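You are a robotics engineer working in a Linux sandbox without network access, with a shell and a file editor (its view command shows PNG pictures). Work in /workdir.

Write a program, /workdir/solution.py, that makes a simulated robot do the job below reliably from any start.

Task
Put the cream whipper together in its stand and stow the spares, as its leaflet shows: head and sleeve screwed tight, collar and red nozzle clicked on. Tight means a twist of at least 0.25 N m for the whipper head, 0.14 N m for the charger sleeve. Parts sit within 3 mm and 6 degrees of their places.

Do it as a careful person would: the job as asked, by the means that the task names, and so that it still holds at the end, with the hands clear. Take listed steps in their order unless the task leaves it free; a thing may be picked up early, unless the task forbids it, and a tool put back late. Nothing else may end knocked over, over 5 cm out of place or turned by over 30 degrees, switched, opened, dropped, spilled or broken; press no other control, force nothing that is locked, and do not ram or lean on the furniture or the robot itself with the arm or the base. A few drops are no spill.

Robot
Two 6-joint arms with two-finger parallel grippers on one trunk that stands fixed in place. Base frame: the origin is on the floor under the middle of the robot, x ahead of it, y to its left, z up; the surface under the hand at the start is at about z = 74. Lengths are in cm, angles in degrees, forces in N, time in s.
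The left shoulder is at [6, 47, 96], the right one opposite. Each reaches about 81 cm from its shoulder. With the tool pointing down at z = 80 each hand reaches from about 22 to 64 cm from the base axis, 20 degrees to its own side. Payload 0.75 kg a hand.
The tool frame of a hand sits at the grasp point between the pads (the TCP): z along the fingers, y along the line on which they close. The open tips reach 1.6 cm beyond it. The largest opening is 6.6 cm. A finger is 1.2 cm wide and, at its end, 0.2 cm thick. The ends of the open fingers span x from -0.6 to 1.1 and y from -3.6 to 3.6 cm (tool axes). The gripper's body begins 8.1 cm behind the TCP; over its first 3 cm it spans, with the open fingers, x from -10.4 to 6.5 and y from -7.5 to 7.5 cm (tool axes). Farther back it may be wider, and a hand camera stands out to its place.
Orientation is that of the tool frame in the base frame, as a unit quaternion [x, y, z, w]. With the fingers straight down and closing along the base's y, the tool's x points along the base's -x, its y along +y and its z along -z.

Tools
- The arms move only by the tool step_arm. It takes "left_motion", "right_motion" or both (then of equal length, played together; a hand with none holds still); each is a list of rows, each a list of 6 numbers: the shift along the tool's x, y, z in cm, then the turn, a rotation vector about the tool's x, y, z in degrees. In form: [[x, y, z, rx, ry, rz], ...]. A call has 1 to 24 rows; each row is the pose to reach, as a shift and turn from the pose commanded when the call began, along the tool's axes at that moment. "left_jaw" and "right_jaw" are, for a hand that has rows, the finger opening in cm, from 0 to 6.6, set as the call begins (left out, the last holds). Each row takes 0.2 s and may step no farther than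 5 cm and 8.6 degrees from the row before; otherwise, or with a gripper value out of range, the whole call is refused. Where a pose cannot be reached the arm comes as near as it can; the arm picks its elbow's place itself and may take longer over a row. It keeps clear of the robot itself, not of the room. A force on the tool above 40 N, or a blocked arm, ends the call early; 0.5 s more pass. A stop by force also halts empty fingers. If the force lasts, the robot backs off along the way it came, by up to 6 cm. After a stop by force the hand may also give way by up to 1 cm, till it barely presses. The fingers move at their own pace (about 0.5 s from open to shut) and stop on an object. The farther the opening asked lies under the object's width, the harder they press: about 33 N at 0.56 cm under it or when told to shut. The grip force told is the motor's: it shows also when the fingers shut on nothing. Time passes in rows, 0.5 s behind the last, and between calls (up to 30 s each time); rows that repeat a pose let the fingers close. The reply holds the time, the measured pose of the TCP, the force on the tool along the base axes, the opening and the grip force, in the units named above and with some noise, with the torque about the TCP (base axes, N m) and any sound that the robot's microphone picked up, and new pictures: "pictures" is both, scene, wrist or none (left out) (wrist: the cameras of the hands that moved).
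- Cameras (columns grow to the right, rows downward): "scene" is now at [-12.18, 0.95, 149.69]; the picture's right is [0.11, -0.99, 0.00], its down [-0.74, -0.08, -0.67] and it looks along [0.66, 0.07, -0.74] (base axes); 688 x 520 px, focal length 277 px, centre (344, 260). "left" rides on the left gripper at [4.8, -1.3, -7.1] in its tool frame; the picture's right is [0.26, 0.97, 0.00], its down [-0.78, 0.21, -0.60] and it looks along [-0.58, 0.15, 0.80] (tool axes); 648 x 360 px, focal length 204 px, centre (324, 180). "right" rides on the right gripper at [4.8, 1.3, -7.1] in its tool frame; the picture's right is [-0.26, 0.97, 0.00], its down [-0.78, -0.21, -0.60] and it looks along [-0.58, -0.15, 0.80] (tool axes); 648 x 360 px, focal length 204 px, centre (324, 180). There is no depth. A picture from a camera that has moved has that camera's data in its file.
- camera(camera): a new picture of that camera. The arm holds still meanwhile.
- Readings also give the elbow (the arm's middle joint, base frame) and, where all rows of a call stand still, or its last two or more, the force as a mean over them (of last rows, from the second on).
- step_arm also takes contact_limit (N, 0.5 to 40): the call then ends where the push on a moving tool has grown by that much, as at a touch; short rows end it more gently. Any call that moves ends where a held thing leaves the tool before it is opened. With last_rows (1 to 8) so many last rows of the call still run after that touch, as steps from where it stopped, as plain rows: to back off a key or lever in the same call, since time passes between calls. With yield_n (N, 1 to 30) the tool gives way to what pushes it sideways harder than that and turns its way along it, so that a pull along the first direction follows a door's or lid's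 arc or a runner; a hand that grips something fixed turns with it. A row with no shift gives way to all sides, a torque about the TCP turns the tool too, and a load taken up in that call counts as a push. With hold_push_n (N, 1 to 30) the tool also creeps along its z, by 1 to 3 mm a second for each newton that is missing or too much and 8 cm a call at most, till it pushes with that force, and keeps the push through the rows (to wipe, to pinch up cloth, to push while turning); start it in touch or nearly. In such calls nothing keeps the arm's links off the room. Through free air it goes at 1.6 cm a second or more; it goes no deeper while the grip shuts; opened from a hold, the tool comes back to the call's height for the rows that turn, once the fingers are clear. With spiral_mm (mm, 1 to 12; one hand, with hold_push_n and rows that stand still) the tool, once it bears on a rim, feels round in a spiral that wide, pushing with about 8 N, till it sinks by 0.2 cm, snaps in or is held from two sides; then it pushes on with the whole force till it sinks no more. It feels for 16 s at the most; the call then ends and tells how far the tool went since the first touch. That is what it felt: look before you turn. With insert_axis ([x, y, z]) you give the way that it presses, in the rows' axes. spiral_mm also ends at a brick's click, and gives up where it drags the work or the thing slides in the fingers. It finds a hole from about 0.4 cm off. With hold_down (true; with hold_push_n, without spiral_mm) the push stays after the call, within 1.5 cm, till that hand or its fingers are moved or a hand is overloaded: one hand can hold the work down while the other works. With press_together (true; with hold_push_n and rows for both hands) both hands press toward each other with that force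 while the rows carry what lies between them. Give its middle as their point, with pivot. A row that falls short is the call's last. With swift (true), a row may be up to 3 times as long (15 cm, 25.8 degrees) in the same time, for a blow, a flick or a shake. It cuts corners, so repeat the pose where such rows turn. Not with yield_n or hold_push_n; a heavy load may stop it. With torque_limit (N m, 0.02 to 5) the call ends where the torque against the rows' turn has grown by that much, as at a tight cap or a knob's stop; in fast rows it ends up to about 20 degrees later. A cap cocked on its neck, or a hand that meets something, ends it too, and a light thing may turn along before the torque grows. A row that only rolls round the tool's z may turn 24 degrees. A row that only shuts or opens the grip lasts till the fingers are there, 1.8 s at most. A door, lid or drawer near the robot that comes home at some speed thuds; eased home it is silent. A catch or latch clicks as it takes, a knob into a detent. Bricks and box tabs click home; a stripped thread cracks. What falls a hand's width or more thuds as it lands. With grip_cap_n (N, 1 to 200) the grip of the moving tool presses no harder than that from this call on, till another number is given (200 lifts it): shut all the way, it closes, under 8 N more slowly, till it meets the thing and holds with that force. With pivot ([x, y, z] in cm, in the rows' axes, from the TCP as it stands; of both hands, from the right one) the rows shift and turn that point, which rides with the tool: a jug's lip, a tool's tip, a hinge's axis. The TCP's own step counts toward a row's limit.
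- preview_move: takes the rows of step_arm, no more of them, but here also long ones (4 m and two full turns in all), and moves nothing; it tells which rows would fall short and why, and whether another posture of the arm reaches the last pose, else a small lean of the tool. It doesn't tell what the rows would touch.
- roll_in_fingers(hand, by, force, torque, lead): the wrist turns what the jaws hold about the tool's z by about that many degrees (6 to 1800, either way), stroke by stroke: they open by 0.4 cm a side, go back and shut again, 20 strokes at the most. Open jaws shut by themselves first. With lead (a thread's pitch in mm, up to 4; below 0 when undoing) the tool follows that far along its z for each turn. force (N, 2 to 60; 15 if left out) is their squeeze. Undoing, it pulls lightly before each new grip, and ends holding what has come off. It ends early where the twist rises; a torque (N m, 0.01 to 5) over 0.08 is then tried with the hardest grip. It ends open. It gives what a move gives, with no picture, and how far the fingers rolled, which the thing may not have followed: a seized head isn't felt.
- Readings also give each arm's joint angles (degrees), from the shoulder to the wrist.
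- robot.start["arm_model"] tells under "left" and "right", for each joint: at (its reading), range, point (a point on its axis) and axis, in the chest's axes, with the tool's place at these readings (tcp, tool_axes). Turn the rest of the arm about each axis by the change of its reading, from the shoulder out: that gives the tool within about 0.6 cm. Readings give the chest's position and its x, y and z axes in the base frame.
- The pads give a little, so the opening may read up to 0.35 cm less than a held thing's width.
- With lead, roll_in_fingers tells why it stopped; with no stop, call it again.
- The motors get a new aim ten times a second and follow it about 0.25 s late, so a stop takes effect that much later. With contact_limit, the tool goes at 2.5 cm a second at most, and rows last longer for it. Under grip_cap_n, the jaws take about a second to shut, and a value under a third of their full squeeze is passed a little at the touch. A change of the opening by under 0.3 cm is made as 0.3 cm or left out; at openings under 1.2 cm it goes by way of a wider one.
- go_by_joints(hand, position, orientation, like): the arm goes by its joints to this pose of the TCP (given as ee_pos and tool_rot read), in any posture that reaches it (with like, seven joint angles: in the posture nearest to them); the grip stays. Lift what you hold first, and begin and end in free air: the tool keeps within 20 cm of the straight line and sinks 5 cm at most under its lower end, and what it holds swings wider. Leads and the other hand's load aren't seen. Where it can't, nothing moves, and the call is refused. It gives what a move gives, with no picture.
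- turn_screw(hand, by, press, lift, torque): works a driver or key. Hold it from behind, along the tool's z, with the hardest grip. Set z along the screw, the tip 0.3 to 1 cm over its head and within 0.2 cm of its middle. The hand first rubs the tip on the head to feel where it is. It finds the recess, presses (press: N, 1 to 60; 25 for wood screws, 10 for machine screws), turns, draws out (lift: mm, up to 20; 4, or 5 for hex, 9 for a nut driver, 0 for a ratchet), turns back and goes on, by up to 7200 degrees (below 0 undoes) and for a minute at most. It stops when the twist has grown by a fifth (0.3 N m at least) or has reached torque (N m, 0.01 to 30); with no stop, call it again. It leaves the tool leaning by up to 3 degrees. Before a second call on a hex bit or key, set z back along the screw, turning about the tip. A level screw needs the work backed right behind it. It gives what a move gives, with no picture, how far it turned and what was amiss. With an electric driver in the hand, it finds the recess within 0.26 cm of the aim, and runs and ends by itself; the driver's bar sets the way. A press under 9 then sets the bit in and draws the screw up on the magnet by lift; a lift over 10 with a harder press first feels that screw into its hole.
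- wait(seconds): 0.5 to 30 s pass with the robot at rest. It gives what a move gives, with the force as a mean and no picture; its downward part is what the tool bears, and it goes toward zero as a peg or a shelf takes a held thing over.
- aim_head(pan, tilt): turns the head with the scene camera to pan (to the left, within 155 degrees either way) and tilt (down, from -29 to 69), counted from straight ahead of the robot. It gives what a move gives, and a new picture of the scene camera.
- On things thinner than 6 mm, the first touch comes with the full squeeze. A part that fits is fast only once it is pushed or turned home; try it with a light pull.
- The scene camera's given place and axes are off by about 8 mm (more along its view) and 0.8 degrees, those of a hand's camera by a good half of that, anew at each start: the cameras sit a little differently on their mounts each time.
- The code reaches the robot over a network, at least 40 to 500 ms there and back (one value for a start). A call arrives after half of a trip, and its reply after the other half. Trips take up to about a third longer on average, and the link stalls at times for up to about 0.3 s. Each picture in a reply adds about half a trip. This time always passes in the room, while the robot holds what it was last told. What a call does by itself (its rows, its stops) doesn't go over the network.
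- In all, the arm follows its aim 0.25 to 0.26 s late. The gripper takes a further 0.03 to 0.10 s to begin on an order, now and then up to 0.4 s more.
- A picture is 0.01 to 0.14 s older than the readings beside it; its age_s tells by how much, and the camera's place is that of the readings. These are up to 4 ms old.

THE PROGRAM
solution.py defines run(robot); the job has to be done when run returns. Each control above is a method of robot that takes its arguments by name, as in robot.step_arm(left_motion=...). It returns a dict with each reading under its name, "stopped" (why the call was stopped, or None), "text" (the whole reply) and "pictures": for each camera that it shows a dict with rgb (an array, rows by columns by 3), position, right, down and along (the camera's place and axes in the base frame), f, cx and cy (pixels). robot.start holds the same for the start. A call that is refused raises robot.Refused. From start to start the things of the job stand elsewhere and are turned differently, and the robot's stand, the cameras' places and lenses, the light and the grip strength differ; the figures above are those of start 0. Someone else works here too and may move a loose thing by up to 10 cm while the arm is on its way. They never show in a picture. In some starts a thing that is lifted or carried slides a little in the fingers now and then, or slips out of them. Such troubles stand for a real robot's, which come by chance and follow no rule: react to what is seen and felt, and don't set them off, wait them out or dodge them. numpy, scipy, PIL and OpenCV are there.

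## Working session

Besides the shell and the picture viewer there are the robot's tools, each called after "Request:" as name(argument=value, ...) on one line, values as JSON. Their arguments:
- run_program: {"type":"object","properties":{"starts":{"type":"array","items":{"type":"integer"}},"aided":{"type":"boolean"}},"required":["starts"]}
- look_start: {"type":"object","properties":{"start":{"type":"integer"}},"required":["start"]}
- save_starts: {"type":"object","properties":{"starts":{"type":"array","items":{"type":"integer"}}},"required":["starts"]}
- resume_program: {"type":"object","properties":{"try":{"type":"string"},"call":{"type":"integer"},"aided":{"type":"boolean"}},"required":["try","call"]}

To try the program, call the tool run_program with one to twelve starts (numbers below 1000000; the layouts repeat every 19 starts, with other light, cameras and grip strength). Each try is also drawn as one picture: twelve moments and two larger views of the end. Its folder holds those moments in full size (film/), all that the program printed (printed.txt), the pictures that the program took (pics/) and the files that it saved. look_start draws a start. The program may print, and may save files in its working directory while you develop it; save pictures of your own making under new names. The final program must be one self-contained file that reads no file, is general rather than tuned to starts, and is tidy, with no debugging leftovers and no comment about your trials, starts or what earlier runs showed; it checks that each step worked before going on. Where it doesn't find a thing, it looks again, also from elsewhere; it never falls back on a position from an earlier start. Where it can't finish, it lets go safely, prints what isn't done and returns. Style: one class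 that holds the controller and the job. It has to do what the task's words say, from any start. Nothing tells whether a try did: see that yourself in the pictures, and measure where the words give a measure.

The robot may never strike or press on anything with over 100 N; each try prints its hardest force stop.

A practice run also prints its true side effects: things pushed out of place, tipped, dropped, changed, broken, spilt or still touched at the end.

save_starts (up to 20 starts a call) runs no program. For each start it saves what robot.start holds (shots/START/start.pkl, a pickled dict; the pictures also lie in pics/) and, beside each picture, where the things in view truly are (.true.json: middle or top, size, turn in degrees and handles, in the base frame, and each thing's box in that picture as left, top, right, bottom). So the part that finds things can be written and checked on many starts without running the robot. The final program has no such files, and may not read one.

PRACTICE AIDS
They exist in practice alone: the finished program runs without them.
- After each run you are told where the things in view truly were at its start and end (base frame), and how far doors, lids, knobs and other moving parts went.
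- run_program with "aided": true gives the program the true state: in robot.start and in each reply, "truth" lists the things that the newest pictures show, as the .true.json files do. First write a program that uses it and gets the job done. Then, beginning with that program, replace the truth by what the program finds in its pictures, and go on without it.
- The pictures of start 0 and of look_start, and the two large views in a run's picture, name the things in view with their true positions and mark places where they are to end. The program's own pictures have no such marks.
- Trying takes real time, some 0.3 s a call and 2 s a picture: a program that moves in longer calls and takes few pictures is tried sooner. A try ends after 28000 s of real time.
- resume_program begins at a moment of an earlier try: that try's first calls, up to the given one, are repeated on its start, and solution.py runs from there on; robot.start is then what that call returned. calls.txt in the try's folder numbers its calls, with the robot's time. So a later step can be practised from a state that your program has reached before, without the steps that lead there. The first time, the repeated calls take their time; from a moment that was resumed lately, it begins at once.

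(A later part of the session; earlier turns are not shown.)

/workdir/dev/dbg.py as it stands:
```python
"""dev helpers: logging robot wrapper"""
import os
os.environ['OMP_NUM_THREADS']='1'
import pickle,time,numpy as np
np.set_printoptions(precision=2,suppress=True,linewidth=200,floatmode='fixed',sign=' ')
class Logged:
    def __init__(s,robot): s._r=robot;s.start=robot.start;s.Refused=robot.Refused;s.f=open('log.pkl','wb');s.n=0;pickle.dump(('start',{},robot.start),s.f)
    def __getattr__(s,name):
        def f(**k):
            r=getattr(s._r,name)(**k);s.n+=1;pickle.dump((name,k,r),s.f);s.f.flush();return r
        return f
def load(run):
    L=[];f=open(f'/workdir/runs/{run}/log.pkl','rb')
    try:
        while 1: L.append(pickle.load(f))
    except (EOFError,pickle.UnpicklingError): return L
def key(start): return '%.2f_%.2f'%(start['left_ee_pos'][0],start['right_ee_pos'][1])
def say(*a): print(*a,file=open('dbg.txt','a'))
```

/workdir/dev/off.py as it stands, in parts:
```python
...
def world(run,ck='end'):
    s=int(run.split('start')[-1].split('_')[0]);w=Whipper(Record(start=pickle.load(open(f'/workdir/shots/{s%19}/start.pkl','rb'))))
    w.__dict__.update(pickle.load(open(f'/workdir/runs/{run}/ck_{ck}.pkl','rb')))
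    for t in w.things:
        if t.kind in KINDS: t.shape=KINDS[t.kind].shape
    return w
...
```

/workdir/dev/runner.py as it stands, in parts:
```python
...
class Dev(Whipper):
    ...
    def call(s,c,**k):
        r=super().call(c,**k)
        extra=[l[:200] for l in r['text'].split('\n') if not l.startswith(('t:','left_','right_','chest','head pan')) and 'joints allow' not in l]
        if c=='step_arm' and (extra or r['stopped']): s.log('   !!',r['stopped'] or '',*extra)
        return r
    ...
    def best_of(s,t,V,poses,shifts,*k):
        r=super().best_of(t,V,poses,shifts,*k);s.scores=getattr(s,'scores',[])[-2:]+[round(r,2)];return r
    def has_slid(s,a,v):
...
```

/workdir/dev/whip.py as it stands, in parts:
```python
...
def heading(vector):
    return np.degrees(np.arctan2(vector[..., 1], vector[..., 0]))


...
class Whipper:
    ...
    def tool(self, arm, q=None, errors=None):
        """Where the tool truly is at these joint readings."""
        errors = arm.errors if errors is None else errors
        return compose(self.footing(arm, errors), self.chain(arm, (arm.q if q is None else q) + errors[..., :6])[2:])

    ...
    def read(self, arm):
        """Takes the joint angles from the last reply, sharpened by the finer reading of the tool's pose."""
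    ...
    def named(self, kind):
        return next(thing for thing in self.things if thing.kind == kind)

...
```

Request:
run_program(starts=[45,46,47,48,50,52], aided=true)

```text
start 45: the program ran to its end; ended at 2331 s after 955 calls; force stops 0; side effects: none; picture: runs/036_start45/film.png
truly, at the start (base frame, cm): whipper stand middle [51.3, 11.3, 76.3], turned 77.0 degrees; whipper flask middle [58.1, 35.0, 79.7], turned -18.0 degrees; neck seal middle [39.1, 8.4, 74.5], turned 8.0 degrees; white nozzle middle [56.3, -11.5, 75.1], turned -61.0 degrees; blue nozzle middle [46.3, 38.7, 75.1], turned 127.0 degrees; cream charger middle [39.1, -26.1, 77.2], turned 89.0 degrees; cream charger middle [56.8, -17.6, 77.2], turned -174.0 degrees; cream charger middle [54.9, -28.7, 77.2], turned -36.0 degrees; cream charger middle [60.7, -5.1, 77.2], turned 81.0 degrees; whipper head middle [46.4, 30.0, 76.6], turned -5.0 degrees; valve collar middle [51.3, -4.0, 75.0], turned 167.0 degrees; red nozzle middle [49.3, -27.6, 74.8], turned -141.0 degrees; charger sleeve middle [40.9, -13.2, 75.5], turned -152.0 degrees; cacao liqueur bottle middle [49.0, -36.0, 82.0], turned -90.0 degrees; charger block middle [49.0, -22.0, 76.0], turned -90.0 degrees; brass jigger middle [39.0, -44.5, 77.7], turned -90.0 degrees
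truly, at the end (base frame, cm): whipper stand middle [51.3, 11.3, 76.3], turned 77.0 degrees; whipper flask middle [49.7, 5.0, 81.1], turned 38.0 degrees; white nozzle middle [54.4, 13.2, 76.5], turned 69.0 degrees; blue nozzle middle [55.4, 18.0, 76.5], turned -143.0 degrees; cream charger middle [48.9, 12.9, 78.6], turned 106.0 degrees; cream charger middle [49.9, 16.8, 78.6], turned 53.0 degrees; cream charger middle [50.8, 20.6, 78.6], turned 122.0 degrees; whipper head middle [49.3, 5.8, 88.2], turned 25.0 degrees; valve collar middle [48.1, 4.2, 89.6], turned -143.0 degrees; red nozzle middle [48.1, 4.2, 91.4], turned 155.0 degrees; charger sleeve middle [51.0, 5.6, 92.4], turned -171.0 degrees; brass jigger middle [39.0, -44.5, 77.7], turned -90.0 degrees; blue curacao bottle middle [49.0, -44.5, 82.0], turned -90.0 degrees; cacao liqueur bottle middle [49.0, -36.0, 82.0], turned -90.0 degrees; banana liqueur bottle middle [58.0, -44.5, 82.0], turned -90.0 degrees; dust cover middle [38.0, -74.5, 77.0], turned -90.0 degrees
head: the fingers didn't get the head

start 46: the program ran to its end; ended at 1919 s after 884 calls; force stops 0; side effects: none; picture: runs/036_start46/film.png
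truly, at the start (base frame, cm): whipper stand middle [49.6, 9.8, 76.3], turned -95.0 degrees; whipper flask middle [34.1, 14.9, 79.7], turned -163.0 degrees; neck seal middle [33.7, 38.3, 74.5], turned 52.0 degrees; valve pin middle [42.3, -7.6, 74.8], turned -98.0 degrees; white nozzle middle [49.8, 29.5, 75.1], turned 138.0 degrees; blue nozzle middle [41.1, 10.2, 75.1], turned 95.0 degrees; cream charger middle [55.5, -25.3, 74.9], turned 180.0 degrees; cream charger middle [70.6, -15.8, 77.2], turned 74.0 degrees; cream charger middle [38.3, -4.0, 77.2], turned 34.0 degrees; cream charger middle [34.8, -10.5, 77.2], turned -114.0 degrees; whipper head middle [36.8, 26.7, 76.6], turned -33.0 degrees; valve collar middle [36.5, 5.0, 75.0], turned -33.0 degrees; red nozzle middle [28.9, 22.1, 74.8], turned -46.0 degrees; charger sleeve middle [49.2, -9.6, 75.5], turned 98.0 degrees; cacao liqueur bottle middle [44.0, -31.0, 82.0], turned -90.0 degrees; charger block middle [45.7, -20.1, 76.0], turned -86.0 degrees
truly, at the end (base frame, cm): whipper stand middle [49.6, 9.8, 76.3], turned -95.0 degrees; whipper flask middle [50.1, 16.4, 81.1], turned 30.0 degrees; white nozzle middle [46.8, 7.5, 76.5], turned -63.0 degrees; blue nozzle middle [46.4, 2.6, 76.5], turned 64.0 degrees; cream charger middle [51.5, 0.7, 78.6], turned -59.0 degrees; cream charger middle [51.8, 4.6, 78.6], turned 124.0 degrees; cream charger middle [52.1, 8.6, 78.6], turned 6.0 degrees; whipper head middle [49.9, 17.3, 88.2], turned 14.0 degrees; valve collar middle [48.4, 16.0, 89.6], turned -164.0 degrees; red nozzle middle [48.4, 16.0, 91.4], turned -175.0 degrees; charger sleeve middle [51.5, 16.7, 92.4], turned -156.0 degrees; brass jigger middle [34.0, -39.5, 77.7], turned -90.0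 degrees; blue curacao bottle middle [44.0, -39.5, 82.0], turned -90.0 degrees; cacao liqueur bottle middle [44.0, -31.0, 82.0], turned -90.0 degrees; dust cover middle [33.0, -69.5, 77.0], turned -90.0 degrees; banana liqueur bottle middle [53.0, -39.5, 82.0], turned -90.0 degrees
head: the fingers didn't get the head

start 47: the program ran to its end; ended at 1108 s after 501 calls; force stops 0; side effects: cw head is still touched; picture: runs/036_start47/film.png
truly, at the start (base frame, cm): whipper stand middle [43.5, 4.3, 76.3], turned 83.0 degrees; whipper flask middle [32.9, 24.0, 79.7], turned -89.0 degrees; neck seal middle [40.9, 22.3, 74.5], turned -103.0 degrees; valve pin middle [40.2, -21.5, 74.8], turned -117.0 degrees; white nozzle middle [26.3, -4.4, 75.1], turned -163.0 degrees; blue nozzle middle [25.9, 18.4, 75.1], turned 157.0 degrees; cream charger middle [32.9, 15.7, 77.2], turned 147.0 degrees; cream charger middle [33.0, -28.3, 77.2], turned -100.0 degrees; cream charger middle [63.5, -23.3, 77.2], turned 24.0 degrees; cream charger middle [27.7, 4.3, 77.2], turned 114.0 degrees; whipper head middle [41.2, 42.1, 76.6], turned -5.0 degrees; valve collar middle [46.1, 30.4, 75.0], turned 15.0 degrees; red nozzle middle [47.2, 20.4, 74.8], turned -115.0 degrees; charger sleeve middle [51.3, -24.8, 75.5], turned -171.0 degrees; whipper leaflet middle [65.2, 10.8, 87.3], turned -90.0 degrees; cacao liqueur bottle middle [39.0, -31.0, 82.0], turned -90.0 degrees
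truly, at the end (base frame, cm): whipper stand middle [43.5, 4.3, 76.3], turned 83.0 degrees; whipper flask middle [42.7, -2.1, 81.2], turned 1.0 degrees; valve pin middle [40.2, -21.5, 74.8], turned -117.0 degrees; white nozzle middle [26.3, -4.4, 75.1], turned -163.0 degrees; blue nozzle middle [25.9, 18.4, 75.1], turned 157.0 degrees; cream charger middle [32.9, 15.7, 77.2], turned 147.0 degrees; cream charger middle [33.0, -28.3, 77.2], turned -100.0 degrees; cream charger middle [63.5, -23.3, 77.2], turned 24.0 degrees; cream charger middle [27.7, 4.3, 77.2], turned 114.0 degrees; whipper head middle [42.2, -1.4, 88.3], turned 37.0 degrees; valve collar middle [46.1, 30.4, 75.0], turned 15.0 degrees; red nozzle middle [47.2, 20.4, 74.8], turned -115.0 degrees; charger sleeve middle [51.3, -24.8, 75.5], turned -171.0 degrees; charger block middle [43.6, -15.3, 76.0], turned -85.0 degrees; whipper leaflet middle [65.2, 10.8, 87.3], turned -90.0 degrees; cacao liqueur bottle middle [39.0, -31.0, 82.0], turned -90.0 degrees
head: the fingers didn't get the head
head: the fingers didn't get the head
head: the fingers didn't get the head
head: the fingers didn't get the head
head: the fingers didn't get the head
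head: the fingers didn't get the head

start 48: the program ran to its end; ended at 2095 s after 902 calls; force stops 0; side effects: none; picture: runs/036_start48/film.png
truly, at the start (base frame, cm): whipper stand middle [50.0, 15.5, 76.3], turned -90.0 degrees; whipper flask middle [49.3, 36.3, 79.7], turned 116.0 degrees; neck seal middle [38.4, 16.2, 74.5], turned 72.0 degrees; white nozzle middle [37.3, -6.1, 75.1], turned 140.0 degrees; blue nozzle middle [41.6, 6.4, 75.1], turned 67.0 degrees; cream charger middle [50.8, -4.7, 77.2], turned -140.0 degrees; cream charger middle [42.5, 0.5, 77.2], turned -147.0 degrees; cream charger middle [50.8, -19.2, 77.2], turned -59.0 degrees; cream charger middle [36.5, -0.5, 77.2], turned 160.0 degrees; whipper head middle [53.0, 47.2, 76.6], turned 127.0 degrees; valve collar middle [41.2, 38.6, 75.0], turned -158.0 degrees; red nozzle middle [45.6, -3.6, 74.8], turned -18.0 degrees; charger sleeve middle [30.4, 0.3, 75.5], turned 53.0 degrees; charger block middle [44.0, -12.0, 76.0], turned -90.0 degrees; cacao liqueur bottle middle [44.0, -26.0, 82.0], turned -90.0 degrees; white rum bottle middle [53.0, -26.0, 82.0], turned -90.0 degrees
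truly, at the end (base frame, cm): whipper stand middle [50.0, 15.5, 76.3], turned -90.0 degrees; whipper flask middle [49.9, 22.0, 81.1], turned 98.0 degrees; white nozzle middle [47.4, 12.9, 76.5], turned 171.0 degrees; blue nozzle middle [47.4, 7.9, 76.5], turned 67.0 degrees; cream charger middle [52.5, 10.5, 78.6], turned -69.0 degrees; cream charger middle [52.6, 14.4, 78.6], turned -97.0 degrees; cream charger middle [52.6, 6.5, 78.6], turned 41.0 degrees; whipper head middle [49.9, 22.9, 88.2], turned 1.0 degrees; valve collar middle [48.1, 21.9, 89.6], turned -172.0 degrees; red nozzle middle [48.1, 22.0, 91.4], turned 177.0 degrees; charger sleeve middle [51.3, 22.0, 92.4], turned 64.0 degrees; brass jigger middle [34.0, -34.5, 77.7], turned -90.0 degrees; blue curacao bottle middle [44.0, -34.5, 82.0], turned -90.0 degrees; dust cover middle [33.0, -64.5, 77.0], turned -90.0 degrees; cacao liqueur bottle middle [44.0, -26.0, 82.0], turned -90.0 degrees; dust cover middle [33.0, -71.3, 77.0], turned -90.0 degrees
charger: the head has moved
white nozzle: the white nozzle doesn't go into its place
white nozzle: the white nozzle can't be placed in this grip

start 50: the program ran to its end; ended at 2646 s after 1127 calls; force stops 0; side effects: none; picture: runs/036_start50/film.png
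truly, at the start (base frame, cm): whipper stand middle [50.8, 11.4, 76.3], turned -92.0 degrees; whipper flask middle [51.3, 31.7, 79.7], turned 6.0 degrees; neck seal middle [40.5, 20.8, 74.5], turned -103.0 degrees; valve pin middle [30.5, -23.8, 74.8], turned -95.0 degrees; white nozzle middle [55.1, -10.3, 75.1], turned 42.0 degrees; blue nozzle middle [38.8, 8.2, 75.1], turned 3.0 degrees; cream charger middle [35.1, -1.7, 77.2], turned 101.0 degrees; cream charger middle [43.0, -25.5, 77.2], turned -68.0 degrees; cream charger middle [30.3, -25.4, 77.2], turned 54.0 degrees; cream charger middle [29.9, -10.5, 77.2], turned -149.0 degrees; whipper head middle [37.2, 30.8, 76.6], turned 141.0 degrees; valve collar middle [49.7, -6.4, 75.0], turned -93.0 degrees; red nozzle middle [28.8, 30.4, 74.8], turned 139.0 degrees; charger sleeve middle [60.7, -26.0, 75.5], turned 169.0 degrees; charger block middle [38.5, -17.4, 76.0], turned -85.0 degrees; cacao liqueur bottle middle [44.0, -31.0, 82.0], turned -90.0 degrees
truly, at the end (base frame, cm): whipper stand middle [50.8, 11.4, 76.3], turned -92.0 degrees; whipper flask middle [50.9, 18.0, 81.1], turned 61.0 degrees; white nozzle middle [48.0, 8.9, 76.5], turned 92.0 degrees; blue nozzle middle [47.9, 4.0, 76.5], turned -47.0 degrees; cream charger middle [53.2, 6.3, 78.7], turned -3.0 degrees; cream charger middle [53.2, 2.4, 78.6], turned 134.0 degrees; cream charger middle [53.3, 10.4, 78.6], turned -26.0 degrees; whipper head middle [51.1, 18.8, 88.2], turned -14.0 degrees; valve collar middle [49.2, 18.4, 89.6], turned -170.0 degrees; red nozzle middle [49.2, 18.4, 91.4], turned 125.0 degrees; charger sleeve middle [52.3, 17.6, 92.4], turned 160.0 degrees; brass jigger middle [34.0, -39.5, 77.7], turned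 -90.0 degrees; blue curacao bottle middle [44.0, -39.5, 82.0], turned -90.0 degrees; cacao liqueur bottle middle [44.0, -31.0, 82.0], turned -90.0 degrees; dust cover middle [33.0, -69.5, 77.0], turned -90.0 degrees; banana liqueur bottle middle [53.0, -39.5, 82.0], turned -90.0 degrees
pin: the pin isn't where it was
pin: the pin isn't where it was
charger: the charger isn't where it was

start 52: the program ran to its end; ended at 1863 s after 791 calls; force stops 1, the hardest at 40 N; side effects: none; picture: runs/036_start52/film.png
truly, at the start (base frame, cm): whipper stand middle [47.1, 8.6, 76.3], turned -84.0 degrees; whipper flask middle [50.2, 30.7, 79.7], turned -142.0 degrees; neck seal middle [37.2, 26.9, 74.5], turned -73.0 degrees; valve pin middle [50.3, -14.5, 74.8], turned 168.0 degrees; white nozzle middle [44.7, -15.0, 75.1], turned -9.0 degrees; blue nozzle middle [35.5, -3.1, 75.1], turned 84.0 degrees; cream charger middle [29.1, -11.8, 77.2], turned -39.0 degrees; cream charger middle [52.0, -16.2, 74.9], turned 2.0 degrees; cream charger middle [41.0, -14.8, 77.2], turned 25.0 degrees; cream charger middle [41.9, -29.7, 77.2], turned -88.0 degrees; whipper head middle [33.6, 14.3, 76.6], turned -68.0 degrees; valve collar middle [34.3, -11.6, 75.0], turned 144.0 degrees; red nozzle middle [39.3, -7.0, 74.8], turned -150.0 degrees; charger sleeve middle [52.8, -28.2, 75.5], turned 163.0 degrees; cacao liqueur bottle middle [44.0, -36.0, 82.0], turned -90.0 degrees; charger block middle [44.0, -22.0, 76.0], turned -90.0 degrees
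truly, at the end (base frame, cm): whipper stand middle [47.1, 8.6, 76.3], turned -84.0 degrees; whipper flask middle [46.3, 15.1, 81.1], turned 91.0 degrees; white nozzle middle [44.8, 5.8, 76.5], turned -129.0 degrees; blue nozzle middle [45.3, 0.9, 76.5], turned 145.0 degrees; cream charger middle [50.7, 0.0, 78.6], turned 52.0 degrees; cream charger middle [49.8, 7.8, 78.6], turned 65.0 degrees; cream charger middle [50.2, 3.9, 78.6], turned -7.0 degrees; whipper head middle [46.2, 16.0, 88.2], turned 7.0 degrees; valve collar middle [44.5, 14.9, 89.6], turned -170.0 degrees; red nozzle middle [44.6, 14.9, 91.4], turned -120.0 degrees; charger sleeve middle [47.7, 15.3, 92.4], turned -137.0 degrees; brass jigger middle [34.0, -44.5, 77.7], turned -90.0 degrees; blue curacao bottle middle [44.0, -44.5, 82.0], turned -90.0 degrees; cacao liqueur bottle middle [44.0, -36.0, 82.0], turned -90.0 degrees; banana liqueur bottle middle [53.0, -44.5, 82.0], turned -90.0 degrees; white rum bottle middle [53.0, -36.0, 82.0], turned -90.0 degrees
charger: the charger isn't where it was
```

```bash
cd /workdir && for r in 45 47; do echo == $r; grep -n "screw\|tighten\|twists\|shut.*head\|shut.*sleeve\|TROUBLE\|!!" runs/036_start$r/dbg.txt | sed 's/  */ /g' | cut -d: -f2- | cut -c1-200 | head -75; done
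```

```text
== 45
 171 418 shut left head . 6.00 -> None F [2.1, -0.9, 0.2] jaw 5.92
 185 449 screw head head
 192 467 shut left head . 6.00 -> None F [4.2, -5.3, 1.8] jaw 5.86
 195 476 z 86.42 jaw 5.86 twists 11 12 6
 201 490 shut left head . 6.00 -> None F [-1.0, 1.0, -0.4] jaw 5.92
 204 498 z 86.29 jaw 5.92 twists 15 13 15
 209 510 shut left head . 6.00 -> None F [3.2, -3.0, 1.4] jaw 5.92
 211 516 z 86.25 jaw 5.92 twists 17 15
 218 532 shut left head . 6.00 -> None F [-2.1, 1.6, 0.3] jaw 5.86
 221 540 z 86.14 jaw 5.86 twists 18 16 19
 227 554 shut left head . 6.00 -> None F [8.5, -7.7, 1.0] jaw 5.89
 229 559 z 86.09 jaw 5.89 twists 17 12
 235 574 shut left head . 6.00 -> None F [11.7, -14.3, 2.4] jaw 5.86
 238 582 z 86.04 jaw 5.86 twists 15 11 18
 245 598 shut left head . 6.00 -> None F [-5.1, 6.1, 0.6] jaw 5.92
 248 607 z 85.86 jaw 5.92 twists 18 12 14
 253 620 shut left head . 6.00 -> None F [8.7, -9.0, 3.5] jaw 5.89
 256 627 z 85.85 jaw 5.89 twists 12 17 11
 263 643 shut left head . 6.00 -> None F [-7.0, 7.6, -0.3] jaw 5.86
 266 651 z 85.81 jaw 5.86 twists 14 16 17
 272 666 shut left head . 6.00 -> None F [1.7, -1.4, 0.8] jaw 5.89
 275 674 z 85.74 jaw 5.89 twists 18 39 45
 280 687 shut left head . 6.00 -> None F [4.2, -5.4, 1.3] jaw 5.89
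 283 694 z 85.68 jaw 5.86 twists 24 39 28
 289 709 shut left head . 6.00 -> None F [-10.3, 11.3, 0.1] jaw 5.89
 291 714 z 85.85 jaw 5.89 twists 31 35
 293 716 tighten left head head . 5.11 .
 296 724 TROUBLE the fingers didn't get the head
 305 742 screw head head
 310 756 shut left head . 6.00 -> None F [7.0, -7.8, 0.5] jaw 5.92
 313 764 z 85.72 jaw 5.92 twists 31 31 32
 319 778 shut left head . 6.00 -> None F [-3.3, 4.4, -0.2] jaw 5.92
 322 786 z 85.67 jaw 5.95 twists 30 38 35
 328 800 shut left head . 6.00 -> None F [-4.0, 3.4, -0.4] jaw 5.89
 330 805 z 85.72 jaw 5.89 twists 35 38
 336 819 shut left head . 6.00 -> None F [4.5, -4.2, 0.6] jaw 5.89
 338 825 z 85.85 jaw 5.89 twists 32 32
 340 827 tighten left head head . 5.11 .
 343 834 shut left head . 5.11 -> None F [2.5, -1.6, 1.2] jaw 4.99
 345 837 z 85.55 jaw 4.99 twists 61 79
 347 840 tighten left head head . 5.11 . -> True
 415 998 !! heard: snap
 480 1157 !! heard: snap
 547 1314 shut right sleeve . 3.10 -> None F [-5.9, -5.7, 0.6] jaw 2.98
 570 1363 screw sleeve sleeve
 578 1386 shut left sleeve . 3.10 -> None F [-4.8, 6.9, 0.1] jaw 2.91
 581 1394 z 89.81 jaw 2.91 twists 15 15 27
 587 1408 shut left sleeve . 3.10 -> None F [-3.7, 3.9, 0.9] jaw 2.91
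 590 1417 z 89.73 jaw 2.91 twists 15 18 24
 596 1431 shut left sleeve . 3.10 -> None F [7.6, -10.2, 0.3] jaw 2.91
 599 1440 z 89.71 jaw 2.91 twists 14 17 24
 604 1453 shut left sleeve . 3.10 -> None F [11.3, -14.1, 4.1] jaw 2.91
 607 1462 z 89.64 jaw 2.88 twists 19 21 15
 612 1474 shut left sleeve . 3.10 -> None F [-11.8, 14.1, 0.2] jaw 2.91
 615 1483 z 89.55 jaw 2.88 twists 18 14 19
 621 1498 shut left sleeve . 3.10 -> None F [2.1, -3.1, 1.1] jaw 2.88
 624 1506 z 89.53 jaw 2.91 twists 17 16 19
 629 1519 shut left sleeve . 3.10 -> None F [0.2, 2.0, 0.5] jaw 2.91
 632 1528 z 89.45 jaw 2.88 twists 10 11 17
 637 1541 shut left sleeve . 3.10 -> None F [6.5, -9.4, -0.6] jaw 2.88
 640 1549 z 89.41 jaw 2.91 twists 18 13 21
 645 1562 shut left sleeve . 3.10 -> None F [0.9, -0.5, 1.0] jaw 2.91
 647 1568 z 89.37 jaw 2.91 twists 15 16
 649 1570 tighten left sleeve sleeve . 3.10 .
 651 1577 shut left sleeve . 3.10 -> None F [6.3, -8.7, 2.3] jaw 2.94
 668 1599 z 88.72 jaw 2.91 twists 17 16 21 17 18 20 24 27 28 29 33 29 33 26 19 40 52
 670 1602 tighten left sleeve sleeve . 3.10 . -> True
== 47
 179 392 shut left head . 6.00 -> None F [0.7, 0.4, -0.1] jaw 5.9
 195 424 screw head head
 203 444 shut right head . 6.00 -> None F [-8.7, -10.1, 0.3] jaw 5.88
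 207 454 z 86.29 jaw 5.88 twists 18 12 17 10
 214 470 shut right head . 6.00 -> None F [12.9, 11.9, 4.1] jaw 5.86
 218 480 z 86.20 jaw 5.86 twists 17 13 11 13
 225 495 shut right head . 6.00 -> None F [11.6, 10.7, 2.0] jaw 5.86
 229 505 z 86.07 jaw 5.86 twists 15 10 15 14
 235 519 shut right head . 6.00 -> None F [-1.2, -1.3, 0.5] jaw 5.88
 239 529 z 85.97 jaw 5.88 twists 14 11 12 16
 244 540 shut right head . 6.00 -> None F [-0.9, -1.6, 0.2] jaw 5.88
 247 546 z 85.94 jaw 5.88 twists 15 16 12
 254 562 shut right head . 6.00 -> None F [-7.6, -7.9, -0.6] jaw 5.88
 258 572 z 85.85 jaw 5.88 twists 18 13 16 14
 264 586 shut right head . 6.00 -> None F [1.2, 1.1, -0.2] jaw 5.92
 268 596 z 85.74 jaw 5.92 twists 18 9 18 8
 274 610 shut right head . 6.00 -> None F [9.3, 10.1, 2.3] jaw 5.92
 278 620 z 85.66 jaw 5.92 twists 24 32 36 18
 284 634 shut right head . 6.00 -> None F [-2.2, -2.3, 0.0] jaw 5.92
 285 636 z 85.77 jaw 5.92 twists 34
 287 639 tighten right head head . 5.11 .
 290 645 TROUBLE the fingers didn't get the head
 299 660 screw head head
 305 676 shut right head . 6.00 -> None F [-12.9, -13.7, -0.2] jaw 5.92
 309 686 z 85.66 jaw 5.92 twists 33 30 36 33
 315 700 shut right head . 6.00 -> None F [7.5, 7.4, 1.3] jaw 5.92
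 319 710 z 85.68 jaw 5.92 twists 35 27 29 36
 325 724 shut right head . 6.00 -> None F [5.2, 4.7, 0.8] jaw 5.88
 326 727 z 85.75 jaw 5.88 twists 34
 328 729 tighten right head head . 5.11 .
 332 738 TROUBLE the fingers didn't get the head
 341 753 screw head head
 347 770 shut right head . 6.00 -> None F [1.5, 2.3, 0.3] jaw 5.92
 351 779 z 85.66 jaw 5.92 twists 34 32 38 32
 357 793 shut right head . 6.00 -> None F [-11.4, -11.3, -0.2] jaw 5.92
 361 803 z 85.60 jaw 5.92 twists 18 36 29 37
 368 818 shut right head . 6.00 -> None F [-6.4, -7.4, -0.4] jaw 5.88
 369 821 z 85.75 jaw 5.88 twists 29
 371 824 tighten right head head . 5.11 .
 374 831 TROUBLE the fingers didn't get the head
 383 846 screw head head
 389 861 shut right head . 6.00 -> None F [-9.5, -9.8, -0.2] jaw 5.92
 393 871 z 85.60 jaw 5.92 twists 40 36 24 29
 400 886 shut right head . 6.00 -> None F [-10.5, -10.1, 0.5] jaw 5.9
 404 896 z 85.59 jaw 5.88 twists 35 32 35 32
 410 910 shut right head . 6.00 -> None F [4.6, 5.7, 0.1] jaw 5.88
 411 913 z 85.77 jaw 5.88 twists 34
 413 915 tighten right head head . 5.11 .
 416 922 TROUBLE the fingers didn't get the head
 425 937 screw head head
 432 953 shut right head . 6.00 -> None F [-2.8, -2.1, -0.1] jaw 5.9
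 436 963 z 85.66 jaw 5.9 twists 31 27 34 30
 443 979 shut right head . 6.00 -> None F [-6.4, -6.0, -0.3] jaw 5.9
 447 988 z 85.62 jaw 5.88 twists 28 29 34 29
 454 1004 shut right head . 6.00 -> None F [-11.3, -12.3, -0.4] jaw 5.88
 455 1007 z 85.75 jaw 5.88 twists 34
 457 1009 tighten right head head . 5.11 .
 460 1016 TROUBLE the fingers didn't get the head
 469 1032 screw head head
 475 1048 shut right head . 6.00 -> None F [-6.9, -6.7, 0.1] jaw 5.9
 479 1058 z 85.63 jaw 5.92 twists 34 28 32 41
 485 1072 shut right head . 6.00 -> None F [4.4, 5.1, 0.8] jaw 5.9
 489 1081 z 85.63 jaw 5.9 twists 27 28 28 35
 495 1095 shut right head . 6.00 -> None F [-14.0, -14.9, -0.6] jaw 5.88
 496 1098 z 85.61 jaw 5.88 twists 32
 498 1101 tighten right head head . 5.11 .
 501 1108 TROUBLE the fingers didn't get the head
```

View /workdir/runs/036_start45/film.png

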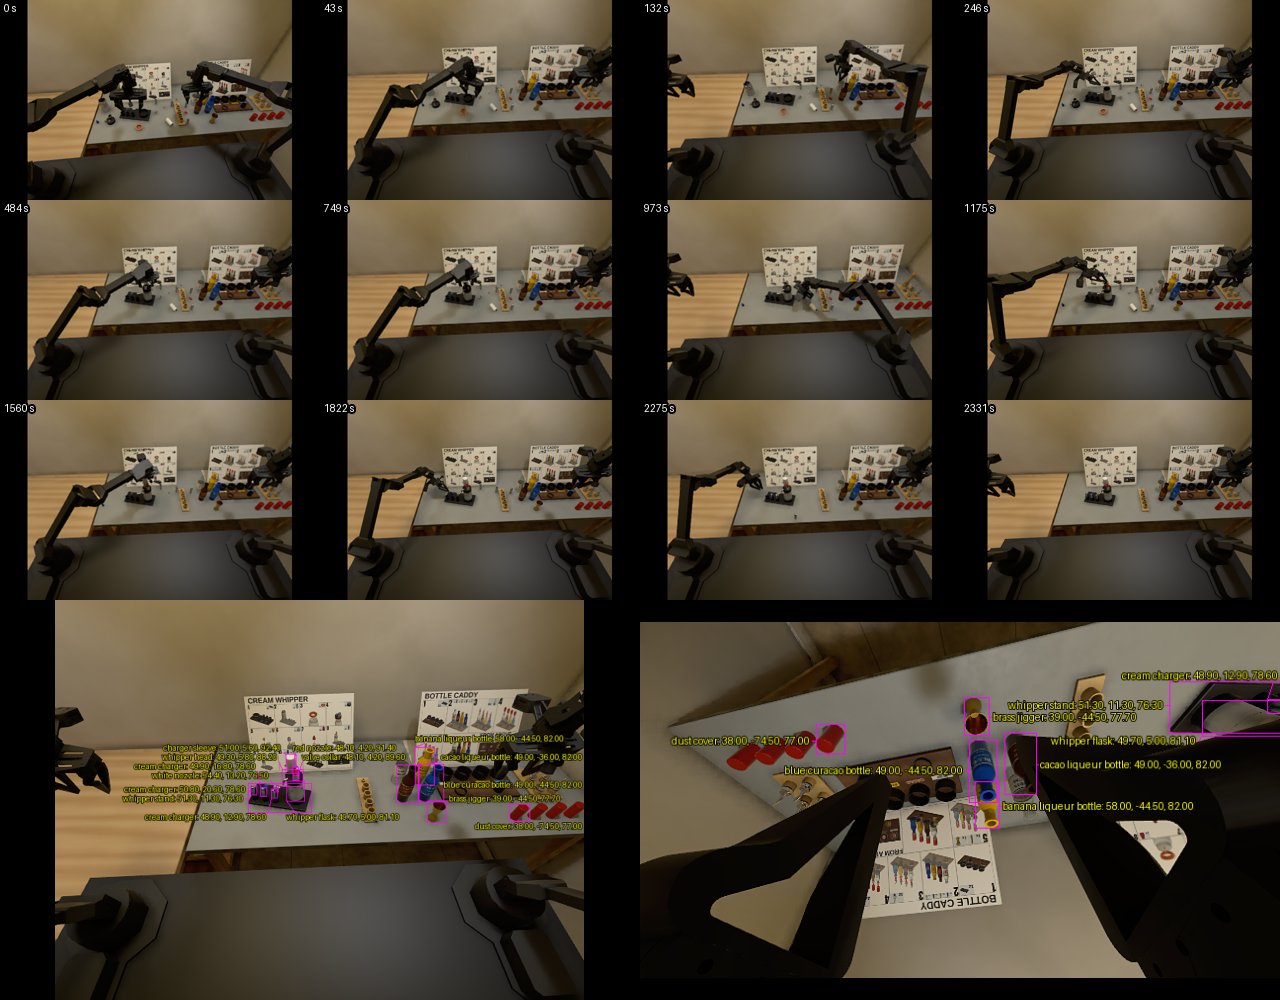

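```bash
cd /workdir && for r in 46 48 50 52; do echo == $r; grep "tighten\|twists\|5.11\|TROUBLE\|!!" runs/036_start$r/dbg.txt | sed 's/  */ /g' | awk '/twists/{sub(/.*twists/,"");printf "%s |",$0;next}{print ""; print}' | cut -c1-250 | grep . | head -75; done; ./py - <<'E'
from off import *
for run,ns in (('036_start45',[296]),('036_start47',[290,332,374,416,460,501])):
    L=load(run);w=world(run)
    for n in ns:
        c,k,r=L[n];a=w.arms['right_jaw' in k];w.reply=r;w.read(a);p,R=w.tool(a)
        print(run,n,a.opening,p,'tool y heading',heading(R[:,1]),'z',R[:,2],r[a.name+'_force'])
    print(w.named('head').pose)
E
```

```text
== 46
 20 16 17 12 | 18 16 14 | 13 20 17 12 | 13 15 15 15 | 17 13 11 9 | 16 17 14 12 | 15 11 9 15 | 15 21 23 |
 344 756 tighten left head head . 5.11 .
 348 767 TROUBLE the fingers didn't get the head
 25 34 34 27 | 27 26 39 31 | 32 |
 384 842 tighten left head head . 5.11 .
 387 848 shut left head . 5.11 -> None F [-0.3, 0.4, 1.3] jaw 4.98
 38 56 51 |
 392 855 tighten left head head . 5.11 . -> True
 463 1001 !! heard: snap
 499 1070 !! heard: snap
 535 1168 = held charger [ 51.31 16.93 96.49] yaw 70 tilt 0 true-belief [ 0.29 -0.03 0.01] yaw 105 tilt 1
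 535 1168 slid? charger [np.float64(0.62), np.float64(0.62), np.float64(0.62)] False
 535 1168 = refit True moved [ 0.00 -0.02 -0.00] head [ 49.89 16.36 88.23] yaw 19 tilt 0 true-belief [ 0.21 -0.14 -0.03] yaw 19 tilt 0
 6 13 11 9 | 12 13 14 10 | 10 14 12 13 | 7 11 12 14 | 9 10 13 12 | 11 11 12 11 | 11 13 |
 653 1422 tighten left sleeve sleeve . 3.10 .
 7 12 7 9 13 15 13 17 22 20 30 36 |
 669 1444 tighten left sleeve sleeve . 3.10 . -> True
 831 1802 = inspected charger [ 55.29 -25.11 74.87] yaw -90 tilt 90 true-belief [ 0.21 -0.19 0.03] yaw 180 tilt 90
 834 1810 = refit True moved [ 0.02 -0.00 -0.05] charger [ 55.33 -25.11 74.82] yaw -90 tilt 90 true-belief [ 0.17 -0.19 0.08] yaw 180 tilt 90
== 48
 14 10 11 | 15 14 15 8 | 16 19 14 17 | 14 13 14 13 | 11 12 8 17 | 13 15 16 14 | 14 15 16 | 12 14 30 19 | 19 |
 273 639 tighten left head head . 5.11 .
 276 646 shut left head . 5.11 -> None F [0.6, 0.4, 0.0] jaw 4.97
 39 51 |
 280 652 tighten left head head . 5.11 . -> True
 348 798 !! heard: snap
 412 946 !! heard: snap
 450 1050 TROUBLE the head has moved
 475 1116 insert left charger .
 13 13 15 10 | 10 17 11 11 | 12 14 12 12 | 10 12 14 13 | 8 14 9 8 | 5 17 9 8 | 13 10 |
 603 1425 tighten left sleeve sleeve . 3.10 .
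 11 15 12 13 10 10 20 19 27 26 22 22 30 39 |
 621 1452 tighten left sleeve sleeve . 3.10 . -> True
 700 1616 TROUBLE the white nozzle doesn't go into its place
== 50
 18 20 17 12 | 19 19 19 18 | 15 16 13 14 | 19 14 13 16 | 9 19 17 9 | 11 18 18 | 16 15 16 12 | 34 32 26 24 | 27 22 23 31 | 30 30 |
 367 843 tighten left head head . 5.11 .
 370 850 shut left head . 5.11 -> None F [3.6, -1.5, 0.7] jaw 4.98
 37 42 45 53 |
 376 858 tighten left head head . 5.11 . -> True
 384 877 TROUBLE the pin isn't where it was
 425 978 TROUBLE the pin isn't where it was
 598 1394 !! heard: snap
 635 1477 !! heard: snap
 15 14 13 12 | 12 14 12 17 | 12 15 14 14 | 13 16 12 20 | 9 13 12 16 | 13 11 17 16 | 13 10 |
 818 1916 tighten left sleeve sleeve . 3.10 .
 12 14 13 11 15 16 25 25 35 33 30 27 25 39 36 |
 837 1943 tighten left sleeve sleeve . 3.10 . -> True
 952 2209 !! left hand out of reach, approached as far as the arm can: row 3 (row 3: the arm can't take that pose from this posture; short by 3.3 cm and 4.0 degrees)
 958 2225 TROUBLE the charger isn't where it was
== 52
 20 25 12 19 | 21 14 19 14 | 19 13 14 20 | 15 22 19 21 | 15 21 15 | 21 17 20 20 | 16 21 13 18 | 28 28 40 36 | 29 25 |
 275 637 tighten left head head . 5.11 .
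 278 644 shut left head . 5.11 -> None F [0.3, 0.2, 1.0] jaw 4.9
 281 648 !! stopped in row 2 (left hand): the force on the tool passed its limit at 40 N (the readings are from after the stop); the commanded pose is now the measured one stops so far: 1, the hardest at 40 N stopped in row 2 (left hand): the force o
 282 650 !! stops so far: 1, the hardest at 40 N
 283 651 !! stops so far: 1, the hardest at 40 N
 35 54 -6 46 68 |
 284 652 !! stops so far: 1, the hardest at 40 N
 285 654 !! stops so far: 1, the hardest at 40 N
 285 654 tighten left head head . 5.11 . -> True
 286 656 !! stops so far: 1, the hardest at 40 N
 288 662 !! stops so far: 1, the hardest at 40 N
 289 666 !! stops so far: 1, the hardest at 40 N
 291 671 !! stops so far: 1, the hardest at 40 N
 293 680 !! stops so far: 1, the hardest at 40 N
 295 686 !! stops so far: 1, the hardest at 40 N
 297 688 !! stops so far: 1, the hardest at 40 N
 298 694 !! stops so far: 1, the hardest at 40 N
 300 696 !! stops so far: 1, the hardest at 40 N
 301 698 !! stops so far: 1, the hardest at 40 N
 302 700 !! stops so far: 1, the hardest at 40 N
 303 702 !! stops so far: 1, the hardest at 40 N
 304 705 !! stops so far: 1, the hardest at 40 N
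 305 710 !! stops so far: 1, the hardest at 40 N
 307 713 !! stops so far: 1, the hardest at 40 N
 308 714 !! stops so far: 1, the hardest at 40 N
 309 716 !! stops so far: 1, the hardest at 40 N
 310 718 !! stops so far: 1, the hardest at 40 N
 311 720 !! stops so far: 1, the hardest at 40 N
 312 721 !! stops so far: 1, the hardest at 40 N
 313 723 !! stops so far: 1, the hardest at 40 N
 314 724 !! stops so far: 1, the hardest at 40 N
 315 726 !! stops so far: 1, the hardest at 40 N
 316 732 !! stops so far: 1, the hardest at 40 N
 317 733 !! stops so far: 1, the hardest at 40 N
 319 738 !! stops so far: 1, the hardest at 40 N
 322 744 !! stops so far: 1, the hardest at 40 N
 324 750 !! stops so far: 1, the hardest at 40 N
 325 752 !! stops so far: 1, the hardest at 40 N
 327 759 !! stops so far: 1, the hardest at 40 N
 329 763 !! stops so far: 1, the hardest at 40 N
 331 765 !! stops so far: 1, the hardest at 40 N
 332 771 !! stops so far: 1, the hardest at 40 N
 334 774 !! stops so far: 1, the hardest at 40 N
 335 775 !! stops so far: 1, the hardest at 40 N
 336 778 !! stops so far: 1, the hardest at 40 N
 337 780 !! stops so far: 1, the hardest at 40 N
 338 786 !! stops so far: 1, the hardest at 40 N
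 339 789 !! stops so far: 1, the hardest at 40 N
 341 792 !! stops so far: 1, the hardest at 40 N
 342 794 !! stops so far: 1, the hardest at 40 N
 343 795 !! stops so far: 1, the hardest at 40 N
 344 797 !! stops so far: 1, the hardest at 40 N
 345 799 !! stops so far: 1, the hardest at 40 N
 346 800 !! stops so far: 1, the hardest at 40 N
 347 802 !! stops so far: 1, the hardest at 40 N
 348 803 !! stops so far: 1, the hardest at 40 N
 349 804 !! heard: snap stops so far: 1, the hardest at 40 N
 350 806 !! stops so far: 1, the hardest at 40 N
 351 807 !! stops so far: 1, the hardest at 40 N
 352 810 !! stops so far: 1, the hardest at 40 N
 353 814 !! stops so far: 1, the hardest at 40 N
 354 816 !! stops so far: 1, the hardest at 40 N
 356 820 !! stops so far: 1, the hardest at 40 N
 359 827 !! stops so far: 1, the hardest at 40 N
 361 832 !! stops so far: 1, the hardest at 40 N
 363 837 !! stops so far: 1, the hardest at 40 N
 365 842 !! stops so far: 1, the hardest at 40 N
 367 844 !! stops so far: 1, the hardest at 40 N
 368 848 !! stops so far: 1, the hardest at 40 N
 370 850 !! stops so far: 1, the hardest at 40 N
 371 852 !! stops so far: 1, the hardest at 40 N
 372 854 !! stops so far: 1, the hardest at 40 N
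 373 855 !! stops so far: 1, the hardest at 40 N
 374 857 !! stops so far: 1, the hardest at 40 N
036_start45 296 2.36 [ 50.12   5.42  90.43] tool y heading 40.682072802089834 z [ 0.23 -0.27 -0.93] [-7.9, 9.8, 0.6]
(array([ 49.54,   5.07,  85.71]), array([[ 0.86, -0.51,  0.00],
       [ 0.51,  0.86, -0.00],
       [ 0.00,  0.00,  1.00]]))
036_start47 290 5.69 [42.55 -2.19 89.63] tool y heading -149.9724080191781 z [-0.17  0.30 -0.94] [0.8, 1.0, -0.2]
036_start47 332 5.73 [42.42 -2.33 89.63] tool y heading -149.883121712561 z [-0.18  0.29 -0.94] [-10.6, -10.7, -0.5]
036_start47 374 5.71 [42.53 -2.15 89.65] tool y heading -150.32524810249657 z [-0.17  0.31 -0.94] [-1.9, -1.4, 0.1]
036_start47 416 5.69 [42.51 -2.21 89.74] tool y heading -149.94098248933446 z [-0.17  0.30 -0.94] [-8.2, -8.3, 0.1]
036_start47 460 5.73 [42.55 -2.11 89.53] tool y heading -150.2628558219225 z [-0.17  0.30 -0.94] [9.7, 10.1, 2.4]
036_start47 501 5.69 [42.56 -2.06 89.80] tool y heading -150.3298787557916 z [-0.17  0.30 -0.94] [-2.8, -3.1, -0.4]
(array([42.42, -2.08, 85.74]), array([[ 0.85, -0.52,  0.00],
       [ 0.52,  0.85,  0.00],
       [ 0.00,  0.00,  1.00]]))
```

```bash
cd /workdir && sed -i "s/and 'joints allow' not in l\]/and 'joints allow' not in l and 'stops so far' not in l]/; s/+\[round(r,2)\]/+[round(float(r),2)]/" dev/runner.py && sed -i 's/np.float64//g' runs/036*/dbg.txt && dev/lg 036_start48 435 490 | grep -v inspected; echo; dev/lg 036_start48 622 740 | grep -v "inspected\|lower" 
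```

```text
 435 1016 = refit True moved [0.02 0.06 0.04] charger [35.69 -0.40 77.29] yaw 0 tilt 0 t-b [0.81 -0.10 -0.09] yaw 160 tilt 0
 435 1016 inspect_seat left charger
 439 1025 = refit True moved [0.11 -0.84 -0.03] head [49.06 21.40 88.17] yaw 27 tilt 0 t-b [0.92 0.45 0.03] yaw 24 tilt 0
 439 1025 pick cost 1.2 left tilt 20 spin 330 stop None
 443 1034 = refit True moved [-0.00 0.06 0.01] charger [35.68 -0.34 77.30] yaw 0 tilt 0 t-b [0.82 -0.16 -0.10] yaw 160 tilt 0
 447 1042 shut left charger . 1.80 -> None F [-3.9, 7.0, 0.8] jaw 1.65
 448 1045 insert left charger .
 450 1050 = held charger [50.35 22.07 96.15] yaw 50 tilt 0 t-b [0.75 -0.37 0.05] yaw -150 tilt 1
 450 1050 slid? charger [(0.57), (0.57), (0.57)] False
 450 1050 is_gone head rec -> True
 450 1050 TROUBLE the head has moved
 450 1050 recover
 451 1053 set_down left .
 453 1057 = held charger [35.33 17.83 80.45] yaw 80 tilt 0 t-b [0.97 -0.33 -0.05] yaw -120 tilt 1
 453 1057 slid? charger [(0.61), (0.61), (0.61)] False
 455 1062 lower left . 80.00 -0.05 1.50 -> [-0.13 0.04 -0.01] F [1.3, -0.3, 5.0] jaw 1.65
 458 1067 plan charger charger -> cost 2.2 left tilt 40 spin 290 stop None
 458 1067 plan charger charger -> cost 1.2 left tilt 20 spin 310 stop None
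 458 1067 plan charger charger -> cost 5.4 right tilt 30 spin 300 stop (array([35.00, -2.00, 74.00]), array([0.00, 0.00, 1.00]))
 458 1067 plan charger charger -> cost 1.2 left tilt 20 spin 50 stop None
 463 1088 plan charger charger -> cost 1.2 left tilt 20 spin 50 stop None
 463 1088 inspect_seat left charger
 468 1102 = refit True moved [-0.13 0.84 0.03] head [48.93 22.24 88.23] yaw 25 tilt 0 t-b [1.05 -0.39 -0.03] yaw 24 tilt 0
 468 1102 pick cost 1.2 left tilt 20 spin 50 stop None
 471 1107 = refit True moved [0.01 0.01 0.02] charger [34.90 17.87 77.39] yaw -0 tilt 0 t-b [1.00 -0.27 -0.19] yaw -120 tilt 0
 474 1113 shut left charger . 1.80 -> None F [0.1, 0.8, -0.5] jaw 1.65
 475 1116 insert left charger .
 477 1120 = held charger [50.21 22.89 96.31] yaw -30 tilt 0 t-b [0.89 -0.29 -0.01] yaw -150 tilt 0
 477 1120 slid? charger [(0.51), (0.51), (0.51)] False
 477 1120 = refit True moved [0.00 0.00 0.01] head [48.93 22.24 88.24] yaw 24 tilt 0 t-b [1.04 -0.39 -0.04] yaw 24 tilt 0
 479 1125 lower left . 330.00 1.55 3 -> [-0.07 0.05 1.22] F [1.1, -0.4, 3.1] jaw 1.65
 480 1127 lower left . 330.00 0.30 3 -> [-0.08 0.06 0.05] F [-5.6, 4.8, 1.6] jaw 1.65
 481 1129 lower left . 330.00 0 4 -> [0.07 -0.05 0.05] F [9.2, -5.9, 2.9] jaw 1.65
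 484 1134 is_home charger charger
 489 1142 home 0.59 of 0.55 [0.14 0.07 0.00]
 489 1142 is_home charger charger -> True
 490 1142 = PEEK charger [50.27 22.85 91.29] yaw -30 tilt 0 t-b [0.93 -0.25 0.01] yaw -150 tilt 0
 490 1142 = PEEK head [48.93 22.24 88.24] yaw 24 tilt 0 t-b [1.04 -0.29 -0.04] yaw 24 tilt 0

 623 1454 = PEEK sleeve [50.29 22.85 92.48] yaw -127 tilt 0 t-b [1.01 -0.85 -0.08] yaw 64 tilt 0
 623 1454 = PEEK head [48.96 22.22 88.28] yaw 25 tilt 0 t-b [0.95 -0.25 -0.08] yaw 1 tilt 0
 628 1470 plan white nozzle white nozzle -> cost 2.4 left tilt 20 spin 320 stop None
 635 1491 = refit True moved [-0.07 0.10 0.07] white nozzle [36.40 -5.82 75.39] yaw -0 tilt 0 t-b [0.90 -0.28 -0.11] yaw 140 tilt 0
 635 1491 inspect_seat left white nozzle
 640 1507 = refit True moved [0.06 -0.06 -0.07] stand [49.08 15.74 76.23] yaw -89 tilt 0 t-b [0.92 -0.24 0.07] yaw -90 tilt 0
 640 1507 pick cost 2.4 left tilt 20 spin 320 stop None
 643 1515 = refit True moved [0.00 0.01 0.02] white nozzle [36.41 -5.82 75.41] yaw -0 tilt 0 t-b [0.89 -0.28 -0.13] yaw 140 tilt 0
 649 1526 shut left white nozzle . 1.68 -> None F [-1.3, 3.2, -0.4] jaw 1.54
 650 1529 insert left white nozzle .
 652 1532 = held white nozzle [46.61 13.10 79.91] yaw 50 tilt 0 t-b [0.98 -0.31 -0.03] yaw -170 tilt 1
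 652 1532 slid? white nozzle [(0.3), (0.43), (0.46)] (array([0.32, 0.00, -0.64]), array([0.00, 0.00, 0.00]))
 652 1532 has_slid left rec -> True
 654 1535 = held white nozzle [46.43 13.20 79.70] yaw 60 tilt 0 t-b [1.47 -0.10 -0.51] yaw -160 tilt 1
 654 1535 slid? white nozzle [(0.23), (0.27), (0.39)] (array([0.94, 0.00, -1.24]), array([-0.00, 24.00, 0.00]))
 654 1535 has_slid left rec -> True
 656 1538 = held white nozzle [46.53 13.17 79.81] yaw 50 tilt 0 t-b [2.59 0.02 -0.64] yaw -170 tilt 24
 656 1538 slid? white nozzle [(0.2), (0.36), (0.42)] (array([-0.72, 0.00, 1.44]), array([-0.00, -0.00, -0.00]))
 656 1538 has_slid left rec -> True
 656 1538 = refit True moved [0.01 0.04 0.06] stand [49.08 15.77 76.28] yaw -89 tilt 0 t-b [0.92 -0.27 0.02] yaw -90 tilt 0
 665 1554 = held white nozzle [46.54 13.17 77.87] yaw 50 tilt 1 t-b [1.35 -0.17 0.02] yaw 179 tilt 3
 665 1554 slid? white nozzle [(0.43), (0.45), (0.45)] False
 673 1567 = held white nozzle [46.59 13.18 77.84] yaw 50 tilt 0 t-b [1.40 -0.18 0.05] yaw 178 tilt 4
 673 1567 slid? white nozzle [(0.45), (0.46), (0.46)] False
 680 1579 = held white nozzle [46.47 13.27 77.93] yaw 51 tilt 1 t-b [1.41 -0.17 0.05] yaw 178 tilt 5
 680 1579 slid? white nozzle [(0.48), (0.49), (0.49)] False
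 687 1592 = held white nozzle [46.44 13.27 77.87] yaw 51 tilt 1 t-b [1.44 -0.17 0.01] yaw 178 tilt 6
 687 1592 slid? white nozzle [(0.47), (0.49), (0.49)] False
 696 1607 = held white nozzle [46.49 13.18 77.81] yaw 50 tilt 1 t-b [1.38 -0.18 0.07] yaw 175 tilt 9
 696 1607 slid? white nozzle [(0.36), (0.42), (0.47)] False
 700 1616 TROUBLE the white nozzle doesn't go into its place
 700 1616 recover
 701 1618 set_down left .
 705 1631 = held white nozzle [32.73 15.96 78.36] yaw -71 tilt 0 t-b [0.99 -0.63 0.02] yaw 53 tilt 10
 705 1631 slid? white nozzle [(0.33), (0.48), (0.6)] (array([0.12, -0.00, -0.47]), array([0.00, 24.00, -0.00]))
 705 1631 has_slid left rec -> True
 705 1631 recover
 706 1634 set_down left .
 708 1639 = held white nozzle [32.99 16.21 78.03] yaw -120 tilt 105 t-b [1.26 -0.21 -0.43] yaw -35 tilt 91
 708 1639 slid? white nozzle [(0.53), (0.53), (0.53)] False
 718 1659 plan white nozzle white nozzle -> cost 5.1 left tilt 60 spin 0 stop None
 718 1659 inspect_seat left white nozzle
 722 1668 = refit True moved [-0.13 0.12 0.02] stand [48.95 15.90 76.32] yaw -89 tilt 0 t-b [1.05 -0.40 -0.02] yaw -90 tilt 0
 722 1668 pick cost 5.1 left tilt 60 spin 0 stop None
 726 1678 = refit True moved [0.02 0.01 0.02] white nozzle [32.90 15.66 74.86] yaw -120 tilt 105 t-b [1.10 -0.24 -0.11] yaw -89 tilt 105
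 729 1685 shut left white nozzle . 1.68 -> None F [0.2, 0.6, 0.2] jaw 1.54
 730 1687 insert left white nozzle .
 733 1694 = held white nozzle [46.38 13.23 79.66] yaw -0 tilt 0 t-b [1.01 -0.33 0.02] yaw 170 tilt 1
 733 1694 slid? white nozzle [(0.48), (0.48), (0.48)] False
 733 1694 = refit True moved [0.01 -0.00 0.00] stand [48.96 15.89 76.32] yaw -89 tilt 0 t-b [1.04 -0.39 -0.02] yaw -90 tilt 0
 739 1706 is_home white nozzle white nozzle
```

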